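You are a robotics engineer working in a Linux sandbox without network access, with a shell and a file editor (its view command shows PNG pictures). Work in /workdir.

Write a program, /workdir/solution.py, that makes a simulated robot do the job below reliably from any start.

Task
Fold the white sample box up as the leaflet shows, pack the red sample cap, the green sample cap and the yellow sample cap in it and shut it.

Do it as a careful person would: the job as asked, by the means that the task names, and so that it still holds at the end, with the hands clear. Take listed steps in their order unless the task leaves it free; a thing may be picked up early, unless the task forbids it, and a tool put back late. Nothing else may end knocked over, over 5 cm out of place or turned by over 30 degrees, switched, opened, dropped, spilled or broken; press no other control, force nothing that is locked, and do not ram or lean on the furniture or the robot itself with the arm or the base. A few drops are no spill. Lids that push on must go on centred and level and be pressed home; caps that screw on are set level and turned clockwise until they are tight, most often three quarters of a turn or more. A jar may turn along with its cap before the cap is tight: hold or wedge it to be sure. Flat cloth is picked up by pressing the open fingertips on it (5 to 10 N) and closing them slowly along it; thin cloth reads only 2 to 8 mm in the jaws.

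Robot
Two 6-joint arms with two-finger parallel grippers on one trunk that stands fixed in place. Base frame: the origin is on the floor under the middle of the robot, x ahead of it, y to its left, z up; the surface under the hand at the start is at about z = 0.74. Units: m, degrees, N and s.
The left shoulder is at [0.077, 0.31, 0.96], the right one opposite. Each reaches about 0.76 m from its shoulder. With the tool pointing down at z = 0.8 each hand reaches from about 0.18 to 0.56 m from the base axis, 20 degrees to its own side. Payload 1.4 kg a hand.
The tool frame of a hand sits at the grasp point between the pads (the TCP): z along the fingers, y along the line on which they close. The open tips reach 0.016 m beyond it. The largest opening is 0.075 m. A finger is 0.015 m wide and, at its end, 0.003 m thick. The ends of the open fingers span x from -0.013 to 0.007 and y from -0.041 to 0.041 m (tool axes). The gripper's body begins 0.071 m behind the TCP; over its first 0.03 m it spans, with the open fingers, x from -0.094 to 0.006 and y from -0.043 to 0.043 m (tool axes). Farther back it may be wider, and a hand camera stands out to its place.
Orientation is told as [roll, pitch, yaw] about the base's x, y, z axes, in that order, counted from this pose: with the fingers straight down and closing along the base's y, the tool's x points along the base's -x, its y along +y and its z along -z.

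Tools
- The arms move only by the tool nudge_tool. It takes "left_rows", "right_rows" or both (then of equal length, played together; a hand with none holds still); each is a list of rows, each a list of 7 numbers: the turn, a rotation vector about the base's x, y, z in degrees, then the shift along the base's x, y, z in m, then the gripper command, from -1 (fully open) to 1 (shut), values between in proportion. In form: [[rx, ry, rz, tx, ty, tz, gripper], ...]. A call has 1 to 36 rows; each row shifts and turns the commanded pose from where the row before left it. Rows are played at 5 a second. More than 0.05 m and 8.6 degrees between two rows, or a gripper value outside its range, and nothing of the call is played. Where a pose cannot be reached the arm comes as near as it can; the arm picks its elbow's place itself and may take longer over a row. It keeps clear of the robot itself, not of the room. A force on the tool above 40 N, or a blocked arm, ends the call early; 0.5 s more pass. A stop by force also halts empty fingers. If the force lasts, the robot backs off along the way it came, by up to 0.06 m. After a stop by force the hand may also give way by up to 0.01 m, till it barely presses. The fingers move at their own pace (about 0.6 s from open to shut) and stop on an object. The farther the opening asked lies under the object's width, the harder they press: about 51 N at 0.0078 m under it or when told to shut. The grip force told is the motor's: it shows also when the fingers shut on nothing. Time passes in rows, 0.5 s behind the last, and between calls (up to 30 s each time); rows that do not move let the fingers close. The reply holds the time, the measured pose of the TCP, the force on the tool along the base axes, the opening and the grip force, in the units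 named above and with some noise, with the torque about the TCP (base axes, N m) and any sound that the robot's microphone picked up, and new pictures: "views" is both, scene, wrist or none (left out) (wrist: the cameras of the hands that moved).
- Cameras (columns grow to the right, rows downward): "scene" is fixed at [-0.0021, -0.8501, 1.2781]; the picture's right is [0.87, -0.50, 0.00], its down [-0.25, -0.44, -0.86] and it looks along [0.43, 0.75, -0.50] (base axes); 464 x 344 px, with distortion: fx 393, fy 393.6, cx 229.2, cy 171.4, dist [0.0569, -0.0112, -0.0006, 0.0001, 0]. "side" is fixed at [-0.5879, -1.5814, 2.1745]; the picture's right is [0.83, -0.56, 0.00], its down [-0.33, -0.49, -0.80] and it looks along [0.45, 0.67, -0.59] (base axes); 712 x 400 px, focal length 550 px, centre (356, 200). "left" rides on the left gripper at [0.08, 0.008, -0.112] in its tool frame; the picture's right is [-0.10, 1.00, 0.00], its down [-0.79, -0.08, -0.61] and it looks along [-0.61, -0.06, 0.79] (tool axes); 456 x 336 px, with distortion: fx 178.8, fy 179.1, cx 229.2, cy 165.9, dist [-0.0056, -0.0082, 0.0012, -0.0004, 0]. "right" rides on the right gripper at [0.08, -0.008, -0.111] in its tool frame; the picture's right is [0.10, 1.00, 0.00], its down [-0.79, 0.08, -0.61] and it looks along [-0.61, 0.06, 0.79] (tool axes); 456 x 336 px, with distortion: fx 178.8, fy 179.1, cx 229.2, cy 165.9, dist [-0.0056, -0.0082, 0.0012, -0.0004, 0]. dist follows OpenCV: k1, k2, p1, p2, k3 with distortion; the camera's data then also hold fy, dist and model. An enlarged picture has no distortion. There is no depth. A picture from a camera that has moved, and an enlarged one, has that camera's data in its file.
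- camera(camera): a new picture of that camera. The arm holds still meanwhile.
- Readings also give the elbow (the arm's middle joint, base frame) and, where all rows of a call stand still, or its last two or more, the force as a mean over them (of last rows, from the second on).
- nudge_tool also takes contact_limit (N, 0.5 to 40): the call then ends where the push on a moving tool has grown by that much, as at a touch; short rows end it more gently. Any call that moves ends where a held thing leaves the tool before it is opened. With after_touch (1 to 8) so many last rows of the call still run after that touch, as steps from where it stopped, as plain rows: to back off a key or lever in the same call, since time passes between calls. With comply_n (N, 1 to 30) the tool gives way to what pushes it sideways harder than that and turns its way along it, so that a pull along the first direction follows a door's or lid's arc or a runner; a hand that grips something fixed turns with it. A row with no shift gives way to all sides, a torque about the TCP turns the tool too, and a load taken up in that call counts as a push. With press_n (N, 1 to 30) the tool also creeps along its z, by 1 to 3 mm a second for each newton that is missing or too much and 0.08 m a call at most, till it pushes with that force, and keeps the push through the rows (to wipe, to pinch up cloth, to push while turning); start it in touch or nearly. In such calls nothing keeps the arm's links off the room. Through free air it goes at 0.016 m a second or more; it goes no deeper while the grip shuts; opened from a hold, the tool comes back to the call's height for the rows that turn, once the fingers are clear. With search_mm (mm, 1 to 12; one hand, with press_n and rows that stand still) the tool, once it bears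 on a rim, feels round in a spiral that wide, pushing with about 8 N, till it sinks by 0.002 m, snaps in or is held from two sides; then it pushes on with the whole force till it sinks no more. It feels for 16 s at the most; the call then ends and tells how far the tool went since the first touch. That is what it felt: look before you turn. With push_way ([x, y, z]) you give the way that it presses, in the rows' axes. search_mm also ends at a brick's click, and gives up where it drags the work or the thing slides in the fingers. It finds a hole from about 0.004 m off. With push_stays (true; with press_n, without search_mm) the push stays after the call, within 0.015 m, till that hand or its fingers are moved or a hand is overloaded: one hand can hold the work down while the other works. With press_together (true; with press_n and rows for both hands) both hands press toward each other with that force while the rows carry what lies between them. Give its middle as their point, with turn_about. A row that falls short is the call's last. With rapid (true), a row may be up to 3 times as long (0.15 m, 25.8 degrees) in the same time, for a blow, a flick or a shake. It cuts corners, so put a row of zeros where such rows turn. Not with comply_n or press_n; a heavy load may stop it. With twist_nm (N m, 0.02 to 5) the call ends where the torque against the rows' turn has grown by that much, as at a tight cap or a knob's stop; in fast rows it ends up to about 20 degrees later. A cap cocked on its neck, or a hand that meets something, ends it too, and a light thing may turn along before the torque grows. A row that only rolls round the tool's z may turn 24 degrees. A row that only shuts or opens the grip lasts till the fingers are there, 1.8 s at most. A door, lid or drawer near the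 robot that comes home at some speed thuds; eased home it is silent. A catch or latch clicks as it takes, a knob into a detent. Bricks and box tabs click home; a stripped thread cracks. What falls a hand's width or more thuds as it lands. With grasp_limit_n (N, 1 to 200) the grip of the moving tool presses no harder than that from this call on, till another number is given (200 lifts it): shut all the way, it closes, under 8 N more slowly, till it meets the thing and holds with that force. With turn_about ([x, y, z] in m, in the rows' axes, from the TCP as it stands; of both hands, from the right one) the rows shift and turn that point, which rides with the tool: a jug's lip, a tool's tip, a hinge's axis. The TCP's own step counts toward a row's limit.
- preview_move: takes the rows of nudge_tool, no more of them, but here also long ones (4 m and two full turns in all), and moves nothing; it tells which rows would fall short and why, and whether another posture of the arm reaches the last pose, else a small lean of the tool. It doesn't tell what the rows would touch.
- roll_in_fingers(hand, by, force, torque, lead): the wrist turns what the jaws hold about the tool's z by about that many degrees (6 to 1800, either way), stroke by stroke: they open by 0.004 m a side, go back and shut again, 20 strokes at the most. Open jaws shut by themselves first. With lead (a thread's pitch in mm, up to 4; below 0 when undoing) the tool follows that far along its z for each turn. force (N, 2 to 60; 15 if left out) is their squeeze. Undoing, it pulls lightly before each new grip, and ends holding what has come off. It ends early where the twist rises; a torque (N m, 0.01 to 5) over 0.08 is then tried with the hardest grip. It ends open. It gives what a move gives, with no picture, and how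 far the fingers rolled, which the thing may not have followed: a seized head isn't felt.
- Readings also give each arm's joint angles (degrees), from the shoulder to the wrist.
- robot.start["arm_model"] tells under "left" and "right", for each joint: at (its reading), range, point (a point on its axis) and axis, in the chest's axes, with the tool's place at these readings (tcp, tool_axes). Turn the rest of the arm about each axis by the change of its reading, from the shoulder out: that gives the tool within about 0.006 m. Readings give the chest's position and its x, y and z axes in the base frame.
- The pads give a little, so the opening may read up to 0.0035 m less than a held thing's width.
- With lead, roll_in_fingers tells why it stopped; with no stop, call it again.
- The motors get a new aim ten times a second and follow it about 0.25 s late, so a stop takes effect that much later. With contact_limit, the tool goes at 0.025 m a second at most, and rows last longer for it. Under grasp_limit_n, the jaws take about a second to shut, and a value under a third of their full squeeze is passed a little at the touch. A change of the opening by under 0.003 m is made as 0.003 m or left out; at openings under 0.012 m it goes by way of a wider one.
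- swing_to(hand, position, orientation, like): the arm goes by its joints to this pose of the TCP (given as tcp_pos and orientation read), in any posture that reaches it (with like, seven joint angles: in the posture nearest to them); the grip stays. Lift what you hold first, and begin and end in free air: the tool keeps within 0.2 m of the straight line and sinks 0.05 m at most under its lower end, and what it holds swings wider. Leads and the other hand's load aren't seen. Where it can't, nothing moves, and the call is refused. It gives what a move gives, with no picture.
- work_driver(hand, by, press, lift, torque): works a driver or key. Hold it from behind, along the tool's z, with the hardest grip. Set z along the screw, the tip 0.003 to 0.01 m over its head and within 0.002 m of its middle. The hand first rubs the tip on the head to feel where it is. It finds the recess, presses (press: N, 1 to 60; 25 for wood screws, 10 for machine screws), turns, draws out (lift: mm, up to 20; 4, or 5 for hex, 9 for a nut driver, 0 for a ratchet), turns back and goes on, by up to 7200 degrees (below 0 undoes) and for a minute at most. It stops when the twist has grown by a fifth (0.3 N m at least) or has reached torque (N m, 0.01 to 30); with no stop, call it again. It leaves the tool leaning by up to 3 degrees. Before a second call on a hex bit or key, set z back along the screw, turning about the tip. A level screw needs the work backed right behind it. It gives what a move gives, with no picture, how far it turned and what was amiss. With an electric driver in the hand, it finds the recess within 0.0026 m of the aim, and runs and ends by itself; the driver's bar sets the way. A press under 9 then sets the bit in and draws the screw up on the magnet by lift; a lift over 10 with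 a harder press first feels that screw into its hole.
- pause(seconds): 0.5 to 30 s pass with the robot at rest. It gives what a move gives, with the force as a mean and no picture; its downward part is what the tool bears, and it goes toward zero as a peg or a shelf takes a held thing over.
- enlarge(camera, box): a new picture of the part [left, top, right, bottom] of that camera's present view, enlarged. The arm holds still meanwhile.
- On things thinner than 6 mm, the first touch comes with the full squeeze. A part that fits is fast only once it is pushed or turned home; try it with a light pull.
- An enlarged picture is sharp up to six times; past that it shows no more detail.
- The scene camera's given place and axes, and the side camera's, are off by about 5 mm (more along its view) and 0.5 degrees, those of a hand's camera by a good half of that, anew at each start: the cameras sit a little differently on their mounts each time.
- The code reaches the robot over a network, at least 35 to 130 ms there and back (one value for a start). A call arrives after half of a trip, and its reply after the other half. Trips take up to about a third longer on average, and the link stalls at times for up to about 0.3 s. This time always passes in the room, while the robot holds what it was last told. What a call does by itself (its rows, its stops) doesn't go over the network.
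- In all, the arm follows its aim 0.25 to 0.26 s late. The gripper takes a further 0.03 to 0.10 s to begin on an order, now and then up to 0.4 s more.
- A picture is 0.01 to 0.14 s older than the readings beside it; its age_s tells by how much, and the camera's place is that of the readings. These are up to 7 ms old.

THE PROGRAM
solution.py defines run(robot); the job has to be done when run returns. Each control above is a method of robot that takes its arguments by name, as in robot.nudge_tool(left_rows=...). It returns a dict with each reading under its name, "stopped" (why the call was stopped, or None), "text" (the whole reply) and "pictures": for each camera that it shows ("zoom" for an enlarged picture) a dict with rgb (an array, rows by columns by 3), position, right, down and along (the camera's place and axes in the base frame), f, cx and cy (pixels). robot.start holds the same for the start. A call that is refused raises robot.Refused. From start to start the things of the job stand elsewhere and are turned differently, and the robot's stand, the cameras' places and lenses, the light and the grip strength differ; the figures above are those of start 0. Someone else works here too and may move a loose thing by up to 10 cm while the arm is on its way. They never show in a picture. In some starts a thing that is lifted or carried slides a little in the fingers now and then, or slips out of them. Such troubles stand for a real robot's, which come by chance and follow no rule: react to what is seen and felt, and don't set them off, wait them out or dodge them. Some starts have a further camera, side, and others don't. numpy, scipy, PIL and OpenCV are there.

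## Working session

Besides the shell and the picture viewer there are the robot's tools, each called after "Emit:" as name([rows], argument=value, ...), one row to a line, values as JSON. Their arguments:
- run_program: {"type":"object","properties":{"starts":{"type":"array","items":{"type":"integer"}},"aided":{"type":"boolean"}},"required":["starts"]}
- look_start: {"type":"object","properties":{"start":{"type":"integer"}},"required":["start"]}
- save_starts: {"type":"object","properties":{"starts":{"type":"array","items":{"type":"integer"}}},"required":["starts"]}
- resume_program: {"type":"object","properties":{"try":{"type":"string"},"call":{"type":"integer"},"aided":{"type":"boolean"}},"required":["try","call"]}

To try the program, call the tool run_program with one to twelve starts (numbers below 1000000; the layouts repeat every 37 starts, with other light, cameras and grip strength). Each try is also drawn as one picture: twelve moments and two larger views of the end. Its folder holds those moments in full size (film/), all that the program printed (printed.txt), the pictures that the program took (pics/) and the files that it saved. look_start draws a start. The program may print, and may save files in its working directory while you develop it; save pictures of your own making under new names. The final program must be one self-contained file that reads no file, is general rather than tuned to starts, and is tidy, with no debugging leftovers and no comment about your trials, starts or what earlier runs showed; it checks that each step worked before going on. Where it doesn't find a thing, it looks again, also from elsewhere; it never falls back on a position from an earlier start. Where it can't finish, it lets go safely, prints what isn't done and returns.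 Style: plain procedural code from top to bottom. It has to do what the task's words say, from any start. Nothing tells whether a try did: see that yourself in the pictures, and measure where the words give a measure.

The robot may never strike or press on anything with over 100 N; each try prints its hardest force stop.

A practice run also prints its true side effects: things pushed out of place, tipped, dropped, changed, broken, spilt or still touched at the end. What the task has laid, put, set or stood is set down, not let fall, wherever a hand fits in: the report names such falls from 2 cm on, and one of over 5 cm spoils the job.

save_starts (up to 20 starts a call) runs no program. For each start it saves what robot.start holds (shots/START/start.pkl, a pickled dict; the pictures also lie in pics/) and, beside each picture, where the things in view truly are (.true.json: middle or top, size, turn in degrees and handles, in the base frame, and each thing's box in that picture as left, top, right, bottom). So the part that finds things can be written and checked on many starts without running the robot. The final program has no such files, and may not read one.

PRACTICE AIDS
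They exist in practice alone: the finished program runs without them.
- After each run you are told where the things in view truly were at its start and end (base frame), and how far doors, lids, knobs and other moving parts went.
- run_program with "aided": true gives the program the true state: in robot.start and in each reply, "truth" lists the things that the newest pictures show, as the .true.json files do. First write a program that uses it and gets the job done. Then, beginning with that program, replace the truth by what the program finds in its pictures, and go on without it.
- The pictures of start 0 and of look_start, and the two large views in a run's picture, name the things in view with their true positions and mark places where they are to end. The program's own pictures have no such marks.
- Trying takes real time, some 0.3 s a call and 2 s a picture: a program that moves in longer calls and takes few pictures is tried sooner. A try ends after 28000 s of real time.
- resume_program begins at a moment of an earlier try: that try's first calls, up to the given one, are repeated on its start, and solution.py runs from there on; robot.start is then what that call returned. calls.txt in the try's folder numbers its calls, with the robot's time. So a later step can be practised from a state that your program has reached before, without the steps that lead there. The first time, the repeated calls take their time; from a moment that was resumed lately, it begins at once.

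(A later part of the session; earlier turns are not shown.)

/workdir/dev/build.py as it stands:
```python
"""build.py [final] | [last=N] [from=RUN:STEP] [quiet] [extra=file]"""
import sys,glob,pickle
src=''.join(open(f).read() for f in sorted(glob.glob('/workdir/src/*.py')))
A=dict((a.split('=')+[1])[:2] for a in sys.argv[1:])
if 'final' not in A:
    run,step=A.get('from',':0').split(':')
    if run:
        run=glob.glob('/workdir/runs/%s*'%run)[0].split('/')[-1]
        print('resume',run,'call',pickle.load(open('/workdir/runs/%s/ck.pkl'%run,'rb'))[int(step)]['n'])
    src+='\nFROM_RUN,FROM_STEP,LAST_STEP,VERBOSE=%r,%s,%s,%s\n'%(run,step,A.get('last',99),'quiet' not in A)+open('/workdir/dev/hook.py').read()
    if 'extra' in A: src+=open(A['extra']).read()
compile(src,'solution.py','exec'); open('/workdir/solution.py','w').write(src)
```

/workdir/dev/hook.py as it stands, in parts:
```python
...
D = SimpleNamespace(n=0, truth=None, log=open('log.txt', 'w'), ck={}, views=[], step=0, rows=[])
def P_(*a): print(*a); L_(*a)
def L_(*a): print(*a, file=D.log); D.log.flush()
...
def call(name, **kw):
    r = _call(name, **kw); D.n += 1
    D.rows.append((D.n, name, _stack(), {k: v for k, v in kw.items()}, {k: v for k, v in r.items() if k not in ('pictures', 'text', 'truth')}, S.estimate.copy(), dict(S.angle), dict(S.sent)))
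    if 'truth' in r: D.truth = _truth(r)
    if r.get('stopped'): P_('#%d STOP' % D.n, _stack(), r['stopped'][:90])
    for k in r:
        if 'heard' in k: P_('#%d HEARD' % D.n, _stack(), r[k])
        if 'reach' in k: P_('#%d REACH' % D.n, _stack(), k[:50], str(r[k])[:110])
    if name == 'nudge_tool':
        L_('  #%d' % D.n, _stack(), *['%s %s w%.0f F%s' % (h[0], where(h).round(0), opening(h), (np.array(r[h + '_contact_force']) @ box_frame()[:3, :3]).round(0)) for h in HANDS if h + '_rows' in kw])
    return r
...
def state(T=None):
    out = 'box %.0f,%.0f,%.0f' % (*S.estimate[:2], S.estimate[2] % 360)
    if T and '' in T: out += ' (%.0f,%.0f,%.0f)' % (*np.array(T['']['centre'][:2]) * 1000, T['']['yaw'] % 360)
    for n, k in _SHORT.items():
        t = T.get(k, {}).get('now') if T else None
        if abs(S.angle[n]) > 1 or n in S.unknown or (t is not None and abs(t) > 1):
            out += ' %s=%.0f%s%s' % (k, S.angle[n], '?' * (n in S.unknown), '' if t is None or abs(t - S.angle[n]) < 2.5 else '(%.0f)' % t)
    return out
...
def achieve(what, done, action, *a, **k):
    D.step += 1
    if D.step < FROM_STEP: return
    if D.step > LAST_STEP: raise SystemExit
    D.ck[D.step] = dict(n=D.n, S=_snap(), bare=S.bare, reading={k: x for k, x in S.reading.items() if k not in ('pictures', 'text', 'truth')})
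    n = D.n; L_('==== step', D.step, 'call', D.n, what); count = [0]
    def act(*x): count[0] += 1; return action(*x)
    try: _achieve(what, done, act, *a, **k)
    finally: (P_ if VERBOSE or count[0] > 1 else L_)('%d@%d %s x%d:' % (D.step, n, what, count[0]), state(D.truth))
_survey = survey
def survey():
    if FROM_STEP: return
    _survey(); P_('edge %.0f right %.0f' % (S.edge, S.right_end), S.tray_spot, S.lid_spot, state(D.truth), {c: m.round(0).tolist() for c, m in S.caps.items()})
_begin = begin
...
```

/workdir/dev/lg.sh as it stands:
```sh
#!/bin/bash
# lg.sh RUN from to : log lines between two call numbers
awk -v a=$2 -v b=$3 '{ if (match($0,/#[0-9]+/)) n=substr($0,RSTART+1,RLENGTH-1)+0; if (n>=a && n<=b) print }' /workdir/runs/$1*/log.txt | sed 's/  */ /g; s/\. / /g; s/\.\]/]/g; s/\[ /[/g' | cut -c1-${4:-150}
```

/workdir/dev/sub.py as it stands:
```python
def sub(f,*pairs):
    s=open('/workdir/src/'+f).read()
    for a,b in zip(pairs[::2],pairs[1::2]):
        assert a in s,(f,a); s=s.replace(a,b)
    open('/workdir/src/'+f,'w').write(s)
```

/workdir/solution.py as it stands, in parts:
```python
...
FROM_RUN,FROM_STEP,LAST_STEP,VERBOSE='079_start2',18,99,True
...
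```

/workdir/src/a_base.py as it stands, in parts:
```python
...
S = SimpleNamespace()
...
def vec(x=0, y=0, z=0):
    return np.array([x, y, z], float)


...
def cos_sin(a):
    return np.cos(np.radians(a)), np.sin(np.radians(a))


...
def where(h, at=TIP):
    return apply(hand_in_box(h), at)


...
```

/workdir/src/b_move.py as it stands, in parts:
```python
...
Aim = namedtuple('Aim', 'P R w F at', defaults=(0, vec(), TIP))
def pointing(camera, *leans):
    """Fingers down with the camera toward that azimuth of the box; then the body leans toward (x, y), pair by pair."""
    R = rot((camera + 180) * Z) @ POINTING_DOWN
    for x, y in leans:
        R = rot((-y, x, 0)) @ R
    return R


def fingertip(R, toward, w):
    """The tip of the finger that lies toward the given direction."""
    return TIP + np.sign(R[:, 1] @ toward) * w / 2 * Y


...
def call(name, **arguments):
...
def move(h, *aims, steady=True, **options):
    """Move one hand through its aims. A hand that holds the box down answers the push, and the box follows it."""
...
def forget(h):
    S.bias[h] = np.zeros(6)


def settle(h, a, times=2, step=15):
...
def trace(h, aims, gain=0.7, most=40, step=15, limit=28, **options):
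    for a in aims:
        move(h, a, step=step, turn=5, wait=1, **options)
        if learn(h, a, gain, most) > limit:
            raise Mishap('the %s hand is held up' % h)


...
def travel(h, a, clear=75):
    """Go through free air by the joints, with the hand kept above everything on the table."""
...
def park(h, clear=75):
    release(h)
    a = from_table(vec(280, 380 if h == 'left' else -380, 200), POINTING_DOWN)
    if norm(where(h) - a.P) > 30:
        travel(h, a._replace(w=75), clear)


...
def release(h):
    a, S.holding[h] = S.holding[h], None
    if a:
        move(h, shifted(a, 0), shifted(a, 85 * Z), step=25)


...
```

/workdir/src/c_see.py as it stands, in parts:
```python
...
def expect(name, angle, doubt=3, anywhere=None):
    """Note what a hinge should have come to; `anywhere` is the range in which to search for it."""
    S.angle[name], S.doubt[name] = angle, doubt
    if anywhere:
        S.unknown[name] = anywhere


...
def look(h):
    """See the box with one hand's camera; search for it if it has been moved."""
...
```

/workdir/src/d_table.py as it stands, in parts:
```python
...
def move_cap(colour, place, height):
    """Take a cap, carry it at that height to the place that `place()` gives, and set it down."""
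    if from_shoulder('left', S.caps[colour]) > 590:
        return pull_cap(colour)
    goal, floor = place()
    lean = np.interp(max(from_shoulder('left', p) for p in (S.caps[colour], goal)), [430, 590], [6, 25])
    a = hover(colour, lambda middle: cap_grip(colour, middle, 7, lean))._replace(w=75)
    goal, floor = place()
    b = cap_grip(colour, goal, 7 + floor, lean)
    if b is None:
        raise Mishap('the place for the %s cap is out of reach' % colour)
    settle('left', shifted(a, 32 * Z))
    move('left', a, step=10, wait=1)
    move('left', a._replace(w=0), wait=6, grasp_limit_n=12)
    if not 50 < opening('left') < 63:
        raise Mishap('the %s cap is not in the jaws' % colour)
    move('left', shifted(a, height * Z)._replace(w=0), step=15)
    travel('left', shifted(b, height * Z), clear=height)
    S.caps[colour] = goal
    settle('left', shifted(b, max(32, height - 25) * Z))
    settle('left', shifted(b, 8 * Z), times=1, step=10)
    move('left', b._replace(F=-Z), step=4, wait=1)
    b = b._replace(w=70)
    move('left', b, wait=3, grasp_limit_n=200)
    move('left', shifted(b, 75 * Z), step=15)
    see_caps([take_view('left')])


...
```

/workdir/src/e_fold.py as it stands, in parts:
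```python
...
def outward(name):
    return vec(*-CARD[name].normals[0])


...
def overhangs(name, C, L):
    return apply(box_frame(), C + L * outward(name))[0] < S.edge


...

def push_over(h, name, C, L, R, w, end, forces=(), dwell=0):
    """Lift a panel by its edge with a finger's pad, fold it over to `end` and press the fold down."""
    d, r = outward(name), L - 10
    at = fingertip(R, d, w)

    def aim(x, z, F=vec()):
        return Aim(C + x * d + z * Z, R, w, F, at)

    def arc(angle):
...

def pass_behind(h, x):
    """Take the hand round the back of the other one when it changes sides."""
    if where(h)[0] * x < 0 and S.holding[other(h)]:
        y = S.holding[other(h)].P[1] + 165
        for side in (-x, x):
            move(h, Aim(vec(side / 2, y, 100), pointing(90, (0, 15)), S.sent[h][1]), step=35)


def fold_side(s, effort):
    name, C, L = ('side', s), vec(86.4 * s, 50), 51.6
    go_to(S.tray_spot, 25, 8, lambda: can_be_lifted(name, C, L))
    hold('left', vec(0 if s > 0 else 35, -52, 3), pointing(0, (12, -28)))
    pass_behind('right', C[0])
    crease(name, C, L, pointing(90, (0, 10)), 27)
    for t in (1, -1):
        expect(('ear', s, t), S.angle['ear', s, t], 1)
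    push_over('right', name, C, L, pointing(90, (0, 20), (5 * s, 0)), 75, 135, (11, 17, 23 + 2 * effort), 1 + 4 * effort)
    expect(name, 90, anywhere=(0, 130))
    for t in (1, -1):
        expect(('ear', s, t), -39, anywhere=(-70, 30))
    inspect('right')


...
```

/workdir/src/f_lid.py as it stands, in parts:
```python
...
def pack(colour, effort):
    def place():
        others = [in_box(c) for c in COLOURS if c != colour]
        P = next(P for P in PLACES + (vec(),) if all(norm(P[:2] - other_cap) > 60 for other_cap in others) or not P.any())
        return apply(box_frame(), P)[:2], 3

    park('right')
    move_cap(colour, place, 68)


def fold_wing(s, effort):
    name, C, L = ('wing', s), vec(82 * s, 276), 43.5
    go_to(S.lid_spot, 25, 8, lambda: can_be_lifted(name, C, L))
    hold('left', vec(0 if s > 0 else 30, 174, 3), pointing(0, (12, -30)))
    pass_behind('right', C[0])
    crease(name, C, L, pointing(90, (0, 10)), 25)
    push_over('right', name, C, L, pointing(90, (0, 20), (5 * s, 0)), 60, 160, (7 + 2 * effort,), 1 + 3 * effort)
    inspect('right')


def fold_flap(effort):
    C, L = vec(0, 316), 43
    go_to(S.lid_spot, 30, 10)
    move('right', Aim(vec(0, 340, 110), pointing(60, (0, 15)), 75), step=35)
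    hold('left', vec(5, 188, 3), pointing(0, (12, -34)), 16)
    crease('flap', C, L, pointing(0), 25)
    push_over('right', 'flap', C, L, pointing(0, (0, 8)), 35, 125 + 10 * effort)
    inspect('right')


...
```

```bash
cd /workdir; python3 - <<'E'
exec(open('dev/sub.py').read())
s=open('src/e_fold.py').read()
a=s.index('def push_over('); b=s.index('def pass_behind(')
s=s[:a]+'''def push_over(name, C, L, R, w, end, push, presses=(), dwell=0):
    """Lift a panel by its edge with a pad of the right hand, fold it over to `end` and press the fold down.

    The push slants toward the fingertip that holds the card, so that the card doesn't turn about it.
    """
    d, r = outward(name), L - 10
    at, along = fingertip(R, d, w), np.cross(Z, d)
    inward = np.clip((S.holding['left'].P - C) @ along / 200, -0.35, 0.35) * along - d

    def aim(x, z, F=vec()):
        return Aim(C + x * d + z * Z, R, w, F, at)

    def arc(angle):
        c, s = cos_sin(angle)
        if angle > 90:
            F = np.interp(angle, [60, 160], [32, 39]) * push / r * (c * Z + s * inward)
            return aim(r * c + 3 * s, 3 + r * s - 3 * c, F)
        F = np.interp(angle, [start, 40, 60, 85], [0, 1.5, 1.5, 0]) * Z + np.interp(angle, [60, 75], [1, 0.8]) * push * inward
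        return aim(L * c + 3 * s - 0.75, L * s - np.interp(angle, [55, 75, 90], [under, under + 3, 9]), F)

    c, s = cos_sin(S.angle[name])
    travel('right', aim(L * c + 12, max(70, L * s + 25)))
    look('right')
    start, (c, s) = S.angle[name], cos_sin(S.angle[name])
    under = 11 if overhangs(name, C, L) else min(11, L * s - 4)
    move('right', aim(L * c + 10, L * s + 12))
    settle('right', aim(L * c + 8, L * s - under + 1), step=12)
    expect(name, 0.57 * end, anywhere=(0, 130))
    if start < 55:
        move('right', aim(L * c, L * s - under, push * inward), step=12, wait=1)
        move('right', *map(arc, np.linspace(start, 62, 11)[1:]), wait=1)
    trace('right', [arc(a) for a in np.linspace(end, 76, int((end - 76) / 14) + 1)[::-1] if a > start], gain=0.5, most=30)
    forget('right')
    for force in presses:
        z = max((where('right', at) - C)[2] - 5, 6)
        move('right', aim(2 - r, z, -force * (Z + 0.15 * d)), step=15, wait=1)
    if dwell:
        call('pause', seconds=dwell)
    back = [aim(r * c + 3, r * s + 6) for c, s in zip(*cos_sin(np.linspace(160 if presses else end, 90, 5)))]
    move('right', *back, aim(15, r + 5), aim(20, 85))


'''+s[b:]
open('src/e_fold.py','w').write(s)
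sub('e_fold.py',"push_over('right', name, C, L, pointing(90, (0, 20), (5 * s, 0)), 75, 135, (11","push_over(name, C, L, pointing(90, (0, 20), (5 * s, 0)), 75, 135, 5.5, (11")
sub('f_lid.py',"push_over('right', name, C, L, pointing(90, (0, 20), (5 * s, 0)), 60, 160, (7","push_over(name, C, L, pointing(90, (0, 20), (5 * s, 0)), 60, 160, 4.5, (7",
"push_over('right', 'flap', C, L, pointing(0, (0, 8)), 35, 125 + 10 * effort)","push_over('flap', C, L, pointing(0, (0, 8)), 35, 125 + 10 * effort, 4.8)",
"    park('right')\n    move_cap","    move_cap")
sub('d_table.py',"    park('right')\n    a = Aim(vec(0, -88.3","    park('right')\n    release('left')\n    a = Aim(vec(0, -88.3",
'''set it down."""\n''','''set it down."""\n    park('right')\n    release('left')\n''')
E
python3 dev/build.py from=079:18
```

```text
resume 079_start2 call 326
```

Emit:
resume_program(try="079_start2", call=326, aided=true)

```text
start 2: the program ran to its end; ended at 839 s after 176 calls; force stops 0; side effects: none; picture: runs/082_start2/film.png
truly, at the start (base frame, m): white sample box middle [0.409, -0.18, 0.741], turned 172.0 degrees; red sample cap middle [0.278, 0.177, 0.753], turned 145.0 degrees; white sample box inside top [0.409, -0.182, 0.743], turned 172.0 degrees; green sample cap middle [0.496, 0.147, 0.753], turned 28.0 degrees; yellow sample cap middle [0.381, 0.129, 0.753], turned 1.0 degrees; white sample box right side middle [0.298, -0.164, 0.741], turned to 0.0 degrees (shut 90.0, open 0.0); white sample box right front ear middle [0.315, -0.048, 0.741], turned to -0.0 degrees (shut 90.0, open 0.0); white sample box front wall middle [0.426, -0.064, 0.741], turned to -0.0 degrees (shut 90.0, open 0.0); white sample box right back ear middle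 [0.282, -0.28, 0.741], turned to 0.0 degrees (shut 90.0, open 0.0); purple paste jar middle [0.235, 0.345, 0.759], turned -90.0 degrees; white sample box inner wall middle [0.434, -0.007, 0.741], turned to 0.0 degrees (shut 90.0, open 0.0); white sample box wall top middle [0.43, -0.035, 0.741], turned to -0.0 degrees (shut 90.0, open 0.0); white sample box back wall middle [0.393, -0.296, 0.741], turned to -0.0 degrees (shut 90.0, open 0.0); white sample box left side middle [0.52, -0.196, 0.741], turned to 0.0 degrees (shut 90.0, open 0.0); teal box middle [0.42, 0.43, 0.767], turned -90.0 degrees; white sample box left front ear middle [0.537, -0.08, 0.741], turned to -0.0 degrees (shut 90.0, open 0.0)
truly, at the end (base frame, m): white sample box middle [0.399, 0.043, 0.741], turned -178.0 degrees; red sample cap middle [0.396, 0.0, 0.756], turned -150.0 degrees; white sample box inside top [0.399, 0.041, 0.743], turned -178.0 degrees; green sample cap middle [0.428, 0.069, 0.756], turned 49.0 degrees; yellow sample cap middle [0.353, 0.067, 0.756], turned -83.0 degrees; white sample box lid middle [0.4, 0.035, 0.797], turned to 89.6 degrees (shut 90.0, open 0.0); white sample box wall top middle [0.396, 0.131, 0.793], turned to 82.1 degrees (shut 90.0, open 0.0); white sample box lid flap middle [0.396, 0.123, 0.781], turned to 89.4 degrees (shut 90.0, open 0.0); white sample box inner wall middle [0.396, 0.127, 0.768], turned to 97.0 degrees (shut 90.0, open 0.0); white sample box front wall middle [0.396, 0.135, 0.767], turned to 89.5 degrees (shut 90.0, open 0.0); white sample box right front ear middle [0.338, 0.129, 0.768], turned to 89.6 degrees (shut 90.0, open 0.0); white sample box right lid wing middle [0.319, 0.037, 0.778], turned to 95.1 degrees (shut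 90.0, open 0.0); white sample box left lid wing middle [0.479, 0.043, 0.778], turned to 95.4 degrees (shut 90.0, open 0.0); white sample box back wall middle [0.403, -0.05, 0.767], turned to 87.3 degrees (shut 90.0, open 0.0); white sample box right side middle [0.312, 0.039, 0.767], turned to 89.0 degrees (shut 90.0, open 0.0); white sample box right back ear middle [0.344, -0.048, 0.768], turned to 89.4 degrees (shut 90.0, open 0.0)
truly, parts that move: white sample box right side turns from 90 (shut) to 0 (open) degrees: 0 at the start, 0 to 89 on the way, 89 at the end; white sample box right front ear turns from 90 (shut) to 0 (open) degrees: -0 at the start, -0 to 90.8 on the way, 89.6 at the end; white sample box front wall turns from 90 (shut) to 0 (open) degrees: -0 at the start, -0 to 90.5 on the way, 89.5 at the end; white sample box right back ear turns from 90 (shut) to 0 (open) degrees: 0 at the start, 0 to 93.6 on the way, 89.4 at the end; white sample box inner wall turns from 90 (shut) to 0 (open) degrees: 0 at the start, 0 to 98.8 on the way, 97 at the end; white sample box wall top turns from 90 (shut) to 0 (open) degrees: -0 at the start, -0 to 82.1 on the way, 82.1 at the end; white sample box back wall turns from 90 (shut) to 0 (open) degrees: -0 at the start, -2 to 90.6 on the way, 87.3 at the end; white sample box left side turns from 90 (shut) to 0 (open) degrees: 0 at the start, 0 to 91.3 on the way, 91.3 at the end
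18@326 a wing is up x1: box 400,25,183 (395,27,184) rs=84(89) ls=91 rfe=95 rbe=95 lfe=94 lbe=89 fw=88 wt=81 iw=98 rlw=96
19@371 a wing is up x1: box 397,23,184 (398,24,183) rs=84(89) ls=91 rfe=95 rbe=94 lfe=94 lbe=89 fw=88 wt=81 iw=98 rlw=95 llw=96
20@419 the flap is up x1: box 398,21,183 (398,23,183) rs=84(89) ls=91 rfe=95 rbe=94 lfe=94 lbe=89 fw=88 wt=81 iw=98 lf=65 rlw=96 llw=95
21@449 the lid is shut x1: box 404,38,182 (399,43,182) rs=86(89) ls=92 rfe=95(90) rbe=94 lfe=94 lbe=89 fw=87 wt=81 iw=98 bw=84(87) l=94(90) lf=65(89) rlw=96 llw=95
The box is folded, packed and shut.
calls 502 clock 838.8
```

View /workdir/runs/082_start2/film.png

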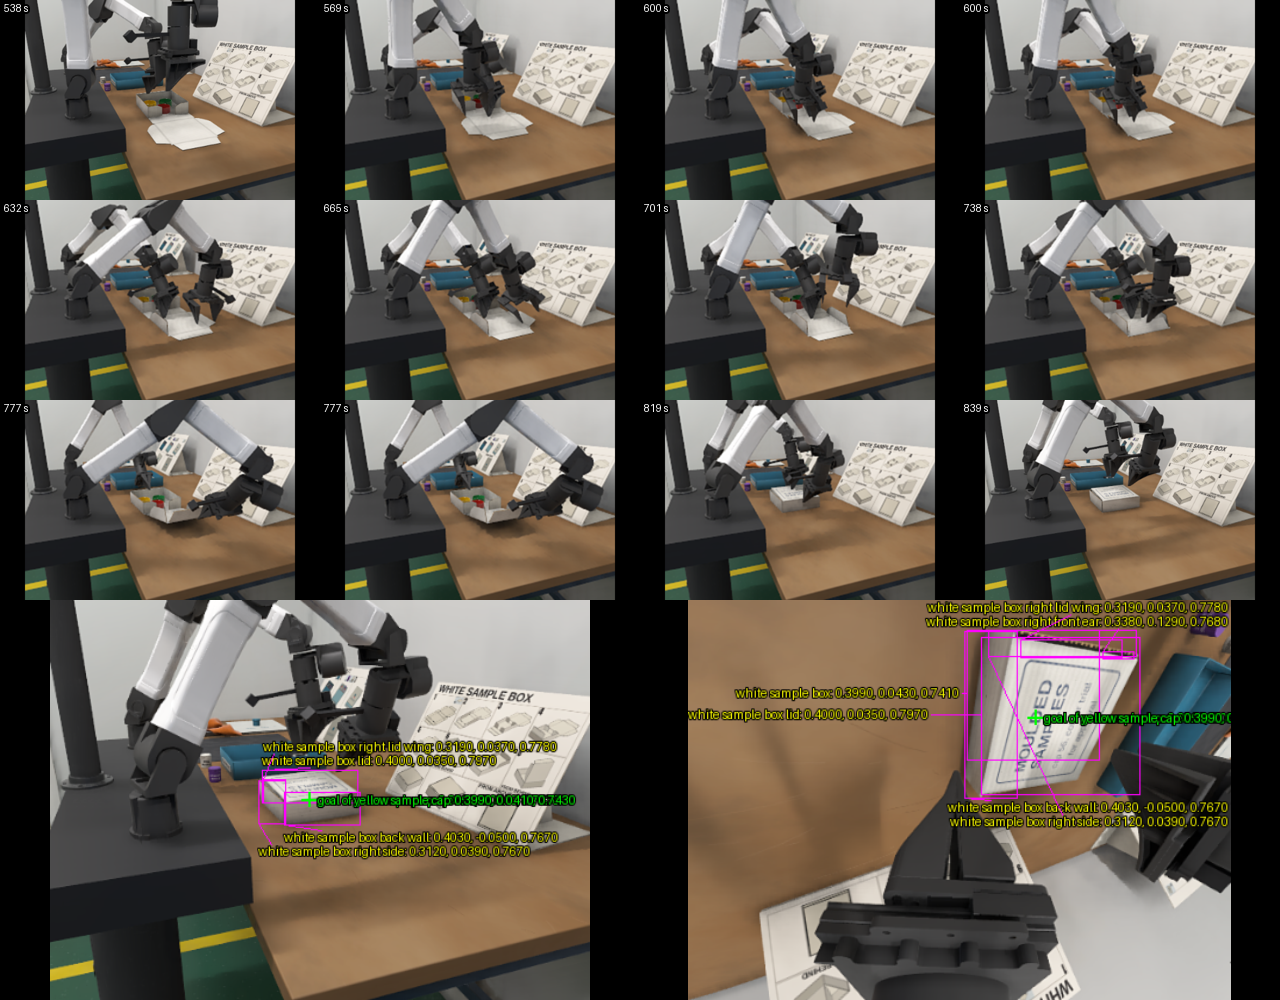

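```bash
cd /workdir; dev/lg.sh 082 450 503 | sed 's/shut_lid\///; s/rs=.*iw=98//' | cut -c1-120
```

```text
 #450 steady_tray/release l [7 190 82] w0 F[-2 1 -0]
 #451 steady_tray/travel l [-0 -61 107] w0 F[-1 0 -0]
#452 SEE l steady_tray/look ok 175/0.78 box 398,18,183 (398,22,183)  lf=65 rlw=9
 #453 steady_tray/settle l [-1 -62 69] w0 F[-0 -0 0]
 lag l [0.9 -0.7 -1.6] aim [0 -85 65]
 #454 steady_tray/settle l [1 -62 67] w0 F[-0 -0 -0]
 lag l [-1.2 -0.6 0.7] aim [0 -85 65]
 #455 steady_tray l [2 -64 59] w0 F[1 -1 3]
 #456 steady_tray l [3 -62 57] w0 F[0 -2 12]
 #457 lift_lid/travel r [1 324 79] w35 F[1 -1 1]
#458 SEE r lift_lid/look ok 287/0.92 box 398,20,183 (398,22,183)  lf=66 
 #459 lift_lid/settle r [2 338 56] w35 F[0 0 -0]
 lag r [-1.8 2.5 -0.9] aim [0 340 55]
 #460 lift_lid r [-1 329 24] w35 F[1 1 -1]
 #461 lift_lid r [-1 325 23] w2 F[1 -1 0]
 #462 lift_lid r [-3 220 201] w2 F[-1 2 0]
 #463 lift_lid r [-3 304 106] w3 F[1 0 -0]
 #464 lift_lid r [-3 303 105] w40 F[0 0 0]
 #465 lift_lid r [-0 304 147] w40 F[1 -0 0]
#466 SEE r lift_lid/inspect/look ok 259/0.86 box 399,17,183 (398,20,183)  bw=13 
 #467 swing_lid/travel r [-0 361 71] w0 F[-0 -1 0]
 #468 swing_lid/settle r [-1 337 6] w0 F[-0 0 1]
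 lag r [1.3 -0.7 0.7] aim [0 336 6]
 #469 swing_lid/settle r [1 336 5] w0 F[-0 -1 1]
 lag r [-1.4 0.2 1.4] aim [0 336 6]
 #470 swing_lid r [1 297 4] w0 F[-1 0 -0]
 #471 swing_lid/trace r [-1 269 56] w0 F[-0 2 0]
 lag r [0.6 -1.4 1.3] aim [0 268 58]
 #472 swing_lid/trace r [-0 226 119] w0 F[0 1 -0]
 lag r [0.5 -0 1 ] aim [0 226 120]
 #473 swing_lid/trace r [-0 180 154] w10 F[0 1 -0]
 lag r [0 2.7 -0.1] aim [0 179 158]
 #474 swing_lid/trace r [1 131 145] w30 F[0 1 0]
 lag r [-1.2 1.8 -5.4] aim [0 120 148]
 #475 swing_lid/trace r [2 100 116] w47 F[0 -0 -0]
 lag r [-1.6 3 -2.7] aim [0 82 124]
 #476 swing_lid/trace r [-2 100 85] w54 F[-0 2 2]
 lag r [1.6 -4.1 0.1] aim [0 71 96]
 #477 swing_lid/trace r [0 95 75] w54 F[-1 3 2]
 lag r [0.1 -8.6 4.4] aim [0 62 90]
 #478 swing_lid/trace r [-0 85 66] w54 F[-2 1 2]
 lag r [0.2 -5.4 6.2] aim [0 55 83]
 #479 swing_lid/trace r [-0 81 62] w54 F[-1 3 2]
 lag r [0.2 -5.9 4.3] aim [0 50 77]
 #480 tuck l [1 -142 74] w0 F[0 -0 0]
 #481 tuck/travel l [1 -114 144] w52 F[-0 -0 -1]
 #482 tuck/settle l [2 -59 130] w52 F[0 -1 -0]
 lag l [-1.5 3.6 0.8] aim [0 -30 137]
 #483 tuck/settle l [2 -57 130] w52 F[-1 -1 1]
 lag l [-1.4 1.4 0.3] aim [0 -30 137]
 #484 tuck l [1 -66 106] w53 F[-0 -0 1]
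 #485 tuck r [-1 108 43] w0 F[-1 -0 1]
 #486 tuck/settle r [-1 103 42] w0 F[-2 0 0]
 lag r [1.1 -1.4 -0.3] aim [0 102 42]
 #487 tuck l [1 -58 104] w44 F[1 -1 0] r [0 93 44] w0 F[-0 3 0]
 #488 tuck l [2 -55 100] w40 F[-1 -1 2] r [0 91 44] w0 F[0 3 -1]
 #489 tuck l [2 -60 82] w40 F[1 -2 1] r [0 91 44] w0 F[0 2 -0]
 #490 tuck l [3 -62 62] w38 F[0 -2 2] r [0 90 44] w0 F[-0 3 -0]
 #491 tuck l [-3 -74 62] w55 F[-1 0 2] r [-1 93 42] w0 F[-0 0 0]
 #492 tuck l [-3 -75 58] w60 F[0 1 6] r [0 91 42] w0 F[0 1 0]
 #493 tuck l [-3 -76 57] w60 F[0 2 13] r [-1 85 45] w0 F[-1 0 -1]
 #495 tuck r [2 149 127] w0 F[-2 -0 -0]
 #496 tuck l [0 -78 65] w60 F[-0 0 -0]
 #497 tuck l [-2 -60 122] w60 F[-0 -1 -1]
#498 SEE l tuck/inspect/look NO 113/0.58 box 399,17,183 (399,43,182)  bw=88?
#498 SEE l tuck/inspect/look ok 291/0.88 box 404,38,182 (399,43,182)  bw=84(
21@449 the lid is shut x1: box 404,38,182 (399,43,182)  bw=84(87) l=94(90) lf=65(89) 
 #499 back_off l [5 -39 122] w60 F[0 0 -1]
 #500 back_off l [5 -39 122] w60 F[1 -0 0]
 #501 back_off r [4 168 127] w0 F[1 -0 -0]
 #502 back_off r [4 168 127] w0 F[0 0 -0]
calls 502 clock 838.8
```

```bash
cd /workdir; python3 - <<'E'
s=open('dev/hook.py').read()
s=s.replace("if 'reach' in k: P_(","if 'reach' in k: L_(").replace("if 'heard' in k: P_(","if 'heard' in k: (L_ if 'click' in r[k] else P_)(").replace("if r.get('stopped'): P_(","if r.get('stopped'): L_(")
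s=s.replace("finally: (P_ if VERBOSE or count[0] > 1 else L_)('%d@%d %s x%d:' % (D.step, n, what, count[0]), state(D.truth))","finally:\n        L_('%d@%d %s x%d:' % (D.step, n, what, count[0]), state(D.truth))\n        if VERBOSE: print('%d@%d %s x%d:' % (D.step, n, what, count[0]), state(D.truth))\n        elif count[0] > 1: print('%d@%d x%d' % (D.step, n, count[0]))")
s=s.replace("_survey(); P_(","_survey(); (P_ if VERBOSE else L_)(")
s+='''_print = print
def print(*a, **k):
    if not k and str(a[0])[:7] in ('Trouble', 'While b', 'The job'): a = ('#%d' % D.n, ' '.join(map(str, a))[:130]); _print(*a, file=D.log)
    _print(*a, **k)
'''
s=s.replace("_print = print\n","import builtins; _print = builtins.print\n")
open('dev/hook.py','w').write(s)
E
python3 dev/build.py quiet
```

```text
(no output)
```

Emit:
run_program(starts=[0,4,14,13], aided=true)

```text
start 0: the program ran to its end; ended at 246 s after 160 calls; force stops 1, the hardest at 40 N; side effects: none; picture: runs/083_start0/film.png
truly, at the start (base frame, m): white sample box middle [0.533, -0.187, 0.741], turned 173.0 degrees; red sample cap middle [0.353, 0.183, 0.753], turned 56.0 degrees; white sample box inside top [0.533, -0.189, 0.743], turned 173.0 degrees; green sample cap middle [0.356, 0.006, 0.753], turned -33.0 degrees; yellow sample cap middle [0.591, 0.193, 0.753], turned -134.0 degrees; white sample box right side middle [0.422, -0.173, 0.741], turned to 0.0 degrees (shut 90.0, open 0.0); white paste jar middle [0.335, 0.465, 0.759], turned -90.0 degrees; white sample box right back ear middle [0.407, -0.289, 0.741], turned to 0.0 degrees (shut 90.0, open 0.0); purple paste jar middle [0.335, 0.295, 0.759], turned -90.0 degrees; white sample box right front ear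 middle [0.438, -0.056, 0.741], turned to -0.0 degrees (shut 90.0, open 0.0); white sample box back wall middle [0.518, -0.304, 0.741], turned to -0.0 degrees (shut 90.0, open 0.0); white sample box right lid wing middle [0.402, -0.405, 0.741], turned to 0.0 degrees (shut 90.0, open 0.0); white sample box front wall middle [0.549, -0.071, 0.741], turned to -0.0 degrees (shut 90.0, open 0.0); white sample box lid middle [0.504, -0.415, 0.741], turned to 0.0 degrees (shut 90.0, open 0.0); white sample box wall top middle [0.552, -0.042, 0.741], turned to -0.0 degrees (shut 90.0, open 0.0); white sample box inner wall middle [0.556, -0.014, 0.741], turned to 0.0 degrees (shut 90.0, open 0.0)
truly, at the end (base frame, m): white sample box middle [0.398, -0.174, 0.742], turned 178.0 degrees; red sample cap middle [0.353, 0.183, 0.753], turned 56.0 degrees; white sample box inside top [0.398, -0.176, 0.743], turned 178.0 degrees; green sample cap middle [0.415, 0.119, 0.753], turned -14.0 degrees; yellow sample cap middle [0.591, 0.193, 0.753], turned -134.0 degrees; white sample box right lid wing middle [0.289, -0.403, 0.742], turned to 0.1 degrees (shut 90.0, open 0.0); white sample box right front ear middle [0.29, -0.053, 0.742], turned to 0.0 degrees (shut 90.0, open 0.0); white sample box right back ear middle [0.283, -0.287, 0.742], turned to 0.0 degrees (shut 90.0, open 0.0); white sample box lid middle [0.391, -0.403, 0.741], turned to 0.0 degrees (shut 90.0, open 0.0); white sample box inner wall middle [0.404, 0.001, 0.742], turned to 0.0 degrees (shut 90.0, open 0.0); white sample box wall top middle [0.403, -0.028, 0.742], turned to -0.0 degrees (shut 90.0, open 0.0); white sample box front wall middle [0.402, -0.057, 0.742], turned to 0.0 degrees (shut 90.0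, open 0.0); white sample box back wall middle [0.395, -0.291, 0.741], turned to -0.0 degrees (shut 90.0, open 0.0); white sample box lid flap middle [0.387, -0.51, 0.742], turned to 0.0 degrees (shut 90.0, open 0.0); white sample box right side middle [0.286, -0.17, 0.742], turned to 0.0 degrees (shut 90.0, open 0.0); white sample box left lid wing middle [0.493, -0.41, 0.741], turned to 0.0 degrees (shut 90.0, open 0.0)
truly, parts that move: white sample box right side turns from 90 (shut) to 0 (open) degrees: 0 at the start, 0 to 0 on the way, 0 at the end; white sample box right back ear turns from 90 (shut) to 0 (open) degrees: 0 at the start, 0 to 0 on the way, 0 at the end; white sample box right front ear turns from 90 (shut) to 0 (open) degrees: -0 at the start, -0 to -0 on the way, 0 at the end; white sample box back wall turns from 90 (shut) to 0 (open) degrees: -0 at the start, -0 to -0 on the way, -0 at the end; white sample box right lid wing turns from 90 (shut) to 0 (open) degrees: 0 at the start, 0 to 0.1 on the way, 0.1 at the end; white sample box front wall turns from 90 (shut) to 0 (open) degrees: -0 at the start, -0 to -0 on the way, 0 at the end; white sample box lid turns from 90 (shut) to 0 (open) degrees: 0 at the start, 0 to 0 on the way, 0 at the end; white sample box wall top turns from 90 (shut) to 0 (open) degrees: -0 at the start, -0.1 to -0 on the way, -0 at the end
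#82 Trouble before a side is up: the right camera does not see the box where it was
#105 Trouble before a side is up: stopped in row 5 (right hand): the force on the tool passed its limit at 40 N (the readings are from 
#124 Trouble before a side is up: the right camera does not see the box where it was
#143 Trouble before a side is up: the right camera does not see the box where it was
3@73 x4
#156 The job is not finished: could not see to it that a side is up
calls 160 clock 246.0

start 4: the program ran to its end; ended at 27 s after 20 calls; force stops 0; side effects: none; picture: runs/083_start4/film.png
truly, at the start (base frame, m): white sample box middle [0.506, -0.145, 0.741], turned 178.0 degrees; red sample cap middle [0.403, 0.203, 0.753], turned 28.0 degrees; white sample box inside top [0.506, -0.147, 0.743], turned 178.0 degrees; green sample cap middle [0.742, 0.218, 0.753], turned -159.0 degrees; yellow sample cap middle [0.594, 0.281, 0.753], turned 117.0 degrees; white sample box right side middle [0.394, -0.142, 0.741], turned to 0.0 degrees (shut 90.0, open 0.0); white sample box right front ear middle [0.398, -0.025, 0.741], turned to -0.0 degrees (shut 90.0, open 0.0); purple paste jar middle [0.385, 0.395, 0.759], turned -90.0 degrees; white sample box right back ear middle [0.391, -0.259, 0.741], turned to 0.0 degrees (shut 90.0, open 0.0); white paste jar middle [0.385, 0.565, 0.759], turned -90.0 degrees; white sample box front wall middle [0.51, -0.028, 0.741], turned to -0.0 degrees (shut 90.0, open 0.0); white sample box wall top middle [0.51, 0.001, 0.741], turned to -0.0 degrees (shut 90.0, open 0.0); white sample box inner wall middle [0.511, 0.029, 0.741], turned to 0.0 degrees (shut 90.0, open 0.0); white sample box back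 wall middle [0.503, -0.263, 0.741], turned to -0.0 degrees (shut 90.0, open 0.0); white sample box right lid wing middle [0.398, -0.375, 0.741], turned to 0.0 degrees (shut 90.0, open 0.0); white sample box left side middle [0.619, -0.148, 0.741], turned to 0.0 degrees (shut 90.0, open 0.0)
truly, at the end (base frame, m): white sample box middle [0.506, -0.145, 0.741], turned 178.0 degrees; red sample cap middle [0.403, 0.203, 0.753], turned 28.0 degrees; white sample box inside top [0.506, -0.147, 0.743], turned 178.0 degrees; green sample cap middle [0.742, 0.218, 0.753], turned -159.0 degrees; yellow sample cap middle [0.594, 0.281, 0.753], turned 117.0 degrees; white sample box right lid wing middle [0.398, -0.375, 0.741], turned to 0.0 degrees (shut 90.0, open 0.0); white sample box right back ear middle [0.391, -0.259, 0.741], turned to 0.0 degrees (shut 90.0, open 0.0); white sample box right front ear middle [0.398, -0.025, 0.741], turned to -0.0 degrees (shut 90.0, open 0.0); white sample box lid middle [0.5, -0.375, 0.741], turned to 0.0 degrees (shut 90.0, open 0.0); white sample box inner wall middle [0.511, 0.029, 0.741], turned to 0.0 degrees (shut 90.0, open 0.0); white sample box back wall middle [0.503, -0.263, 0.741], turned to -0.0 degrees (shut 90.0, open 0.0); white sample box wall top middle [0.51, 0.001, 0.741], turned to -0.0 degrees (shut 90.0, open 0.0); white sample box front wall middle [0.51, -0.028, 0.741], turned to -0.0 degrees (shut 90.0, open 0.0); white sample box right side middle [0.394, -0.142, 0.741], turned to 0.0 degrees (shut 90.0, open 0.0); white sample box lid flap middle [0.497, -0.482, 0.741], turned to 0.0 degrees (shut 90.0, open 0.0); white sample box left lid wing middle [0.602, -0.381, 0.741], turned to 0.0 degrees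 (shut 90.0, open 0.0)
truly, parts that move: white sample box right side turns from 90 (shut) to 0 (open) degrees: 0 at the start, 0 to 0 on the way, 0 at the end; white sample box right front ear turns from 90 (shut) to 0 (open) degrees: -0 at the start, -0 to -0 on the way, -0 at the end; white sample box right back ear turns from 90 (shut) to 0 (open) degrees: 0 at the start, 0 to 0 on the way, 0 at the end; white sample box front wall turns from 90 (shut) to 0 (open) degrees: -0 at the start, -0 to -0 on the way, -0 at the end; white sample box wall top turns from 90 (shut) to 0 (open) degrees: -0 at the start, -0 to -0 on the way, -0 at the end; white sample box inner wall turns from 90 (shut) to 0 (open) degrees: 0 at the start, 0 to 0 on the way, 0 at the end; white sample box back wall turns from 90 (shut) to 0 (open) degrees: -0 at the start, -0 to -0 on the way, -0 at the end; white sample box right lid wing turns from 90 (shut) to 0 (open) degrees: 0 at the start, 0 to 0 on the way, 0 at the end
#16 The job is not finished: the box and the three caps were not all found
calls 20 clock 27.4

start 14: the program ran to its end; ended at 378 s after 231 calls; force stops 0; side effects: none; picture: runs/083_start14/film.png
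truly, at the start (base frame, m): white sample box middle [0.401, -0.302, 0.741], turned 148.0 degrees; red sample cap middle [0.294, 0.035, 0.753], turned 8.0 degrees; white sample box inside top [0.4, -0.304, 0.743], turned 148.0 degrees; green sample cap middle [0.428, 0.095, 0.753], turned -134.0 degrees; yellow sample cap middle [0.552, 0.028, 0.753], turned -62.0 degrees; white paste jar middle [0.285, 0.365, 0.759], turned -90.0 degrees; white sample box right side middle [0.306, -0.244, 0.741], turned to 0.0 degrees (shut 90.0, open 0.0); white sample box right back ear middle [0.245, -0.343, 0.741], turned to 0.0 degrees (shut 90.0, open 0.0); white sample box back wall middle [0.34, -0.402, 0.741], turned to -0.0 degrees (shut 90.0, open 0.0); purple paste jar middle [0.285, 0.195, 0.759], turned -90.0 degrees; white sample box right front ear middle [0.367, -0.144, 0.741], turned to -0.0 degrees (shut 90.0, open 0.0); teal box middle [0.47, 0.28, 0.767], turned -90.0 degrees; white sample box front wall middle [0.463, -0.202, 0.741], turned to -0.0 degrees (shut 90.0, open 0.0); white sample box right lid wing middle [0.193, -0.447, 0.741], turned to 0.0 degrees (shut 90.0, open 0.0); white sample box wall top middle [0.478, -0.178, 0.741], turned to -0.0 degrees (shut 90.0, open 0.0); white sample box lid middle [0.281, -0.498, 0.741], turned to 0.0 degrees (shut 90.0, open 0.0)
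truly, at the end (base frame, m): white sample box middle [0.434, -0.178, 0.742], turned -169.0 degrees; red sample cap middle [0.29, 0.122, 0.753], turned 29.0 degrees; white sample box inside top [0.435, -0.18, 0.743], turned -169.0 degrees; green sample cap middle [0.432, 0.123, 0.753], turned -171.0 degrees; yellow sample cap middle [0.518, 0.125, 0.753], turned -134.0 degrees; white sample box right back ear middle [0.356, -0.312, 0.761], turned to 0.0 degrees (shut 90.0, open 0.0); white sample box right front ear middle [0.311, -0.083, 0.761], turned to 0.0 degrees (shut 90.0, open 0.0); white sample box right lid wing middle [0.379, -0.426, 0.742], turned to 0.0 degrees (shut 90.0, open 0.0); white sample box inner wall middle [0.401, -0.007, 0.742], turned to 0.0 degrees (shut 90.0, open 0.0); white sample box wall top middle [0.406, -0.035, 0.742], turned to -0.0 degrees (shut 90.0, open 0.0); white sample box front wall middle [0.412, -0.063, 0.742], turned to 0.3 degrees (shut 90.0, open 0.0); white sample box right side middle [0.333, -0.198, 0.761], turned to 49.8 degrees (shut 90.0, open 0.0); purple paste jar middle [0.285, 0.195, 0.759], turned -90.0 degrees; white sample box back wall middle [0.457, -0.293, 0.741], turned to -0.0 degrees (shut 90.0, open 0.0); white sample box lid middle [0.478, -0.403, 0.741], turned to 0.0 degrees (shut 90.0, open 0.0); white sample box left front ear middle [0.522, -0.041, 0.742], turned to 0.8 degrees (shut 90.0, open 0.0)
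truly, parts that move: white sample box right side turns from 90 (shut) to 0 (open) degrees: 0 at the start, 0 to 86.6 on the way, 49.8 at the end; white sample box right back ear turns from 90 (shut) to 0 (open) degrees: 0 at the start, 0 to 0 on the way, 0 at the end; white sample box back wall turns from 90 (shut) to 0 (open) degrees: -0 at the start, -0.8 to -0 on the way, -0 at the end; white sample box right front ear turns from 90 (shut) to 0 (open) degrees: -0 at the start, -0 to -0 on the way, 0 at the end; white sample box front wall turns from 90 (shut) to 0 (open) degrees: -0 at the start, -0 to 0.8 on the way, 0.3 at the end; white sample box right lid wing turns from 90 (shut) to 0 (open) degrees: 0 at the start, 0 to 0 on the way, 0 at the end; white sample box wall top turns from 90 (shut) to 0 (open) degrees: -0 at the start, -0 to -0 on the way, -0 at the end; white sample box lid turns from 90 (shut) to 0 (open) degrees: 0 at the start, -0.2 to 0 on the way, 0 at the end
1@8 x3
#104 Trouble before a side is up: the right camera does not see the box where it was
#128 Trouble before a side is up: the right hand is held up
#163 Trouble before a side is up: the right camera does not see the box where it was
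#215 Trouble before a side is up: the right camera does not see the box where it was
3@86 x4
#227 The job is not finished: could not see to it that a side is up
calls 231 clock 378.0

start 13: the program ran to its end; ended at 312 s after 187 calls; force stops 0; side effects: none; picture: runs/083_start13/film.png
truly, at the start (base frame, m): white sample box middle [0.402, -0.093, 0.741], turned 143.0 degrees; red sample cap middle [0.258, 0.242, 0.753], turned -114.0 degrees; white sample box inside top [0.401, -0.095, 0.743], turned 143.0 degrees; green sample cap middle [0.485, 0.19, 0.753], turned 106.0 degrees; yellow sample cap middle [0.389, 0.146, 0.753], turned -97.0 degrees; white sample box back wall middle [0.332, -0.187, 0.741], turned to -0.0 degrees (shut 90.0, open 0.0); white sample box right back ear middle [0.243, -0.12, 0.741], turned to 0.0 degrees (shut 90.0, open 0.0); white sample box right side middle [0.312, -0.026, 0.741], turned to 0.0 degrees (shut 90.0, open 0.0); purple paste jar middle [0.235, 0.345, 0.759], turned -90.0 degrees; white sample box right front ear middle [0.383, 0.068, 0.741], turned to -0.0 degrees (shut 90.0, open 0.0); white sample box lid middle [0.265, -0.277, 0.741], turned to 0.0 degrees (shut 90.0, open 0.0); white sample box right lid wing middle [0.181, -0.219, 0.741], turned to 0.0 degrees (shut 90.0, open 0.0); white sample box left back ear middle [0.422, -0.254, 0.741], turned to 0.0 degrees (shut 90.0, open 0.0); white sample box left side middle [0.492, -0.161, 0.741], turned to 0.0 degrees (shut 90.0, open 0.0); white sample box front wall middle [0.473, 0.0, 0.741], turned to -0.0 degrees (shut 90.0, open 0.0); white sample box left lid wing middle [0.345, -0.341, 0.741], turned to 0.0 degrees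 (shut 90.0, open 0.0)
truly, at the end (base frame, m): white sample box middle [0.428, -0.171, 0.742], turned -174.0 degrees; red sample cap middle [0.258, 0.242, 0.753], turned -114.0 degrees; white sample box inside top [0.428, -0.173, 0.743], turned -174.0 degrees; green sample cap middle [0.485, 0.19, 0.753], turned 106.0 degrees; yellow sample cap middle [0.391, 0.155, 0.753], turned -105.0 degrees; white sample box right back ear middle [0.344, -0.298, 0.764], turned to 0.0 degrees (shut 90.0, open 0.0); white sample box right side middle [0.331, -0.182, 0.764], turned to 63.6 degrees (shut 90.0, open 0.0); white sample box front wall middle [0.415, -0.055, 0.742], turned to 0.4 degrees (shut 90.0, open 0.0); white sample box right front ear middle [0.318, -0.065, 0.764], turned to 0.0 degrees (shut 90.0, open 0.0); white sample box wall top middle [0.412, -0.026, 0.742], turned to -0.0 degrees (shut 90.0, open 0.0); white sample box back wall middle [0.441, -0.288, 0.742], turned to 0.0 degrees (shut 90.0, open 0.0); white sample box inner wall middle [0.409, 0.002, 0.742], turned to 0.0 degrees (shut 90.0, open 0.0); white sample box left front ear middle [0.526, -0.042, 0.742], turned to 0.4 degrees (shut 90.0, open 0.0); white sample box left side middle [0.539, -0.159, 0.742], turned to 0.0 degrees (shut 90.0, open 0.0); white sample box right lid wing middle [0.352, -0.414, 0.742], turned to 0.0 degrees (shut 90.0, open 0.0); white sample box lid middle [0.453, -0.399, 0.741], turned to -0.0 degrees (shut 90.0, open 0.0)
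truly, parts that move: white sample box back wall turns from 90 (shut) to 0 (open) degrees: -0 at the start, -0 to -0 on the way, 0 at the end; white sample box right back ear turns from 90 (shut) to 0 (open) degrees: 0 at the start, 0 to 0 on the way, 0 at the end; white sample box right side turns from 90 (shut) to 0 (open) degrees: 0 at the start, 0 to 122.7 on the way, 63.6 at the end; white sample box right front ear turns from 90 (shut) to 0 (open) degrees: -0 at the start, -0 to -0 on the way, 0 at the end; white sample box lid turns from 90 (shut) to 0 (open) degrees: 0 at the start, 0 to 0 on the way, -0 at the end; white sample box right lid wing turns from 90 (shut) to 0 (open) degrees: 0 at the start, 0 to 0 on the way, 0 at the end; white sample box left back ear turns from 90 (shut) to 0 (open) degrees: 0 at the start, 0 to 0.1 on the way, 0.1 at the end; white sample box left side turns from 90 (shut) to 0 (open) degrees: 0 at the start, 0 to 0 on the way, 0 at the end
#17 Trouble before the caps are out of the way: stopped in row 4 (left hand): the held thing left the tool; the commanded pose is now 
#95 Trouble before a side is up: the right camera does not see the box where it was
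#123 Trouble before a side is up: the right camera does not see the box where it was
#148 Trouble before a side is up: the right hand is held up
3@77 x4
#183 The job is not finished: could not see to it that a side is up
calls 187 clock 312.3
```

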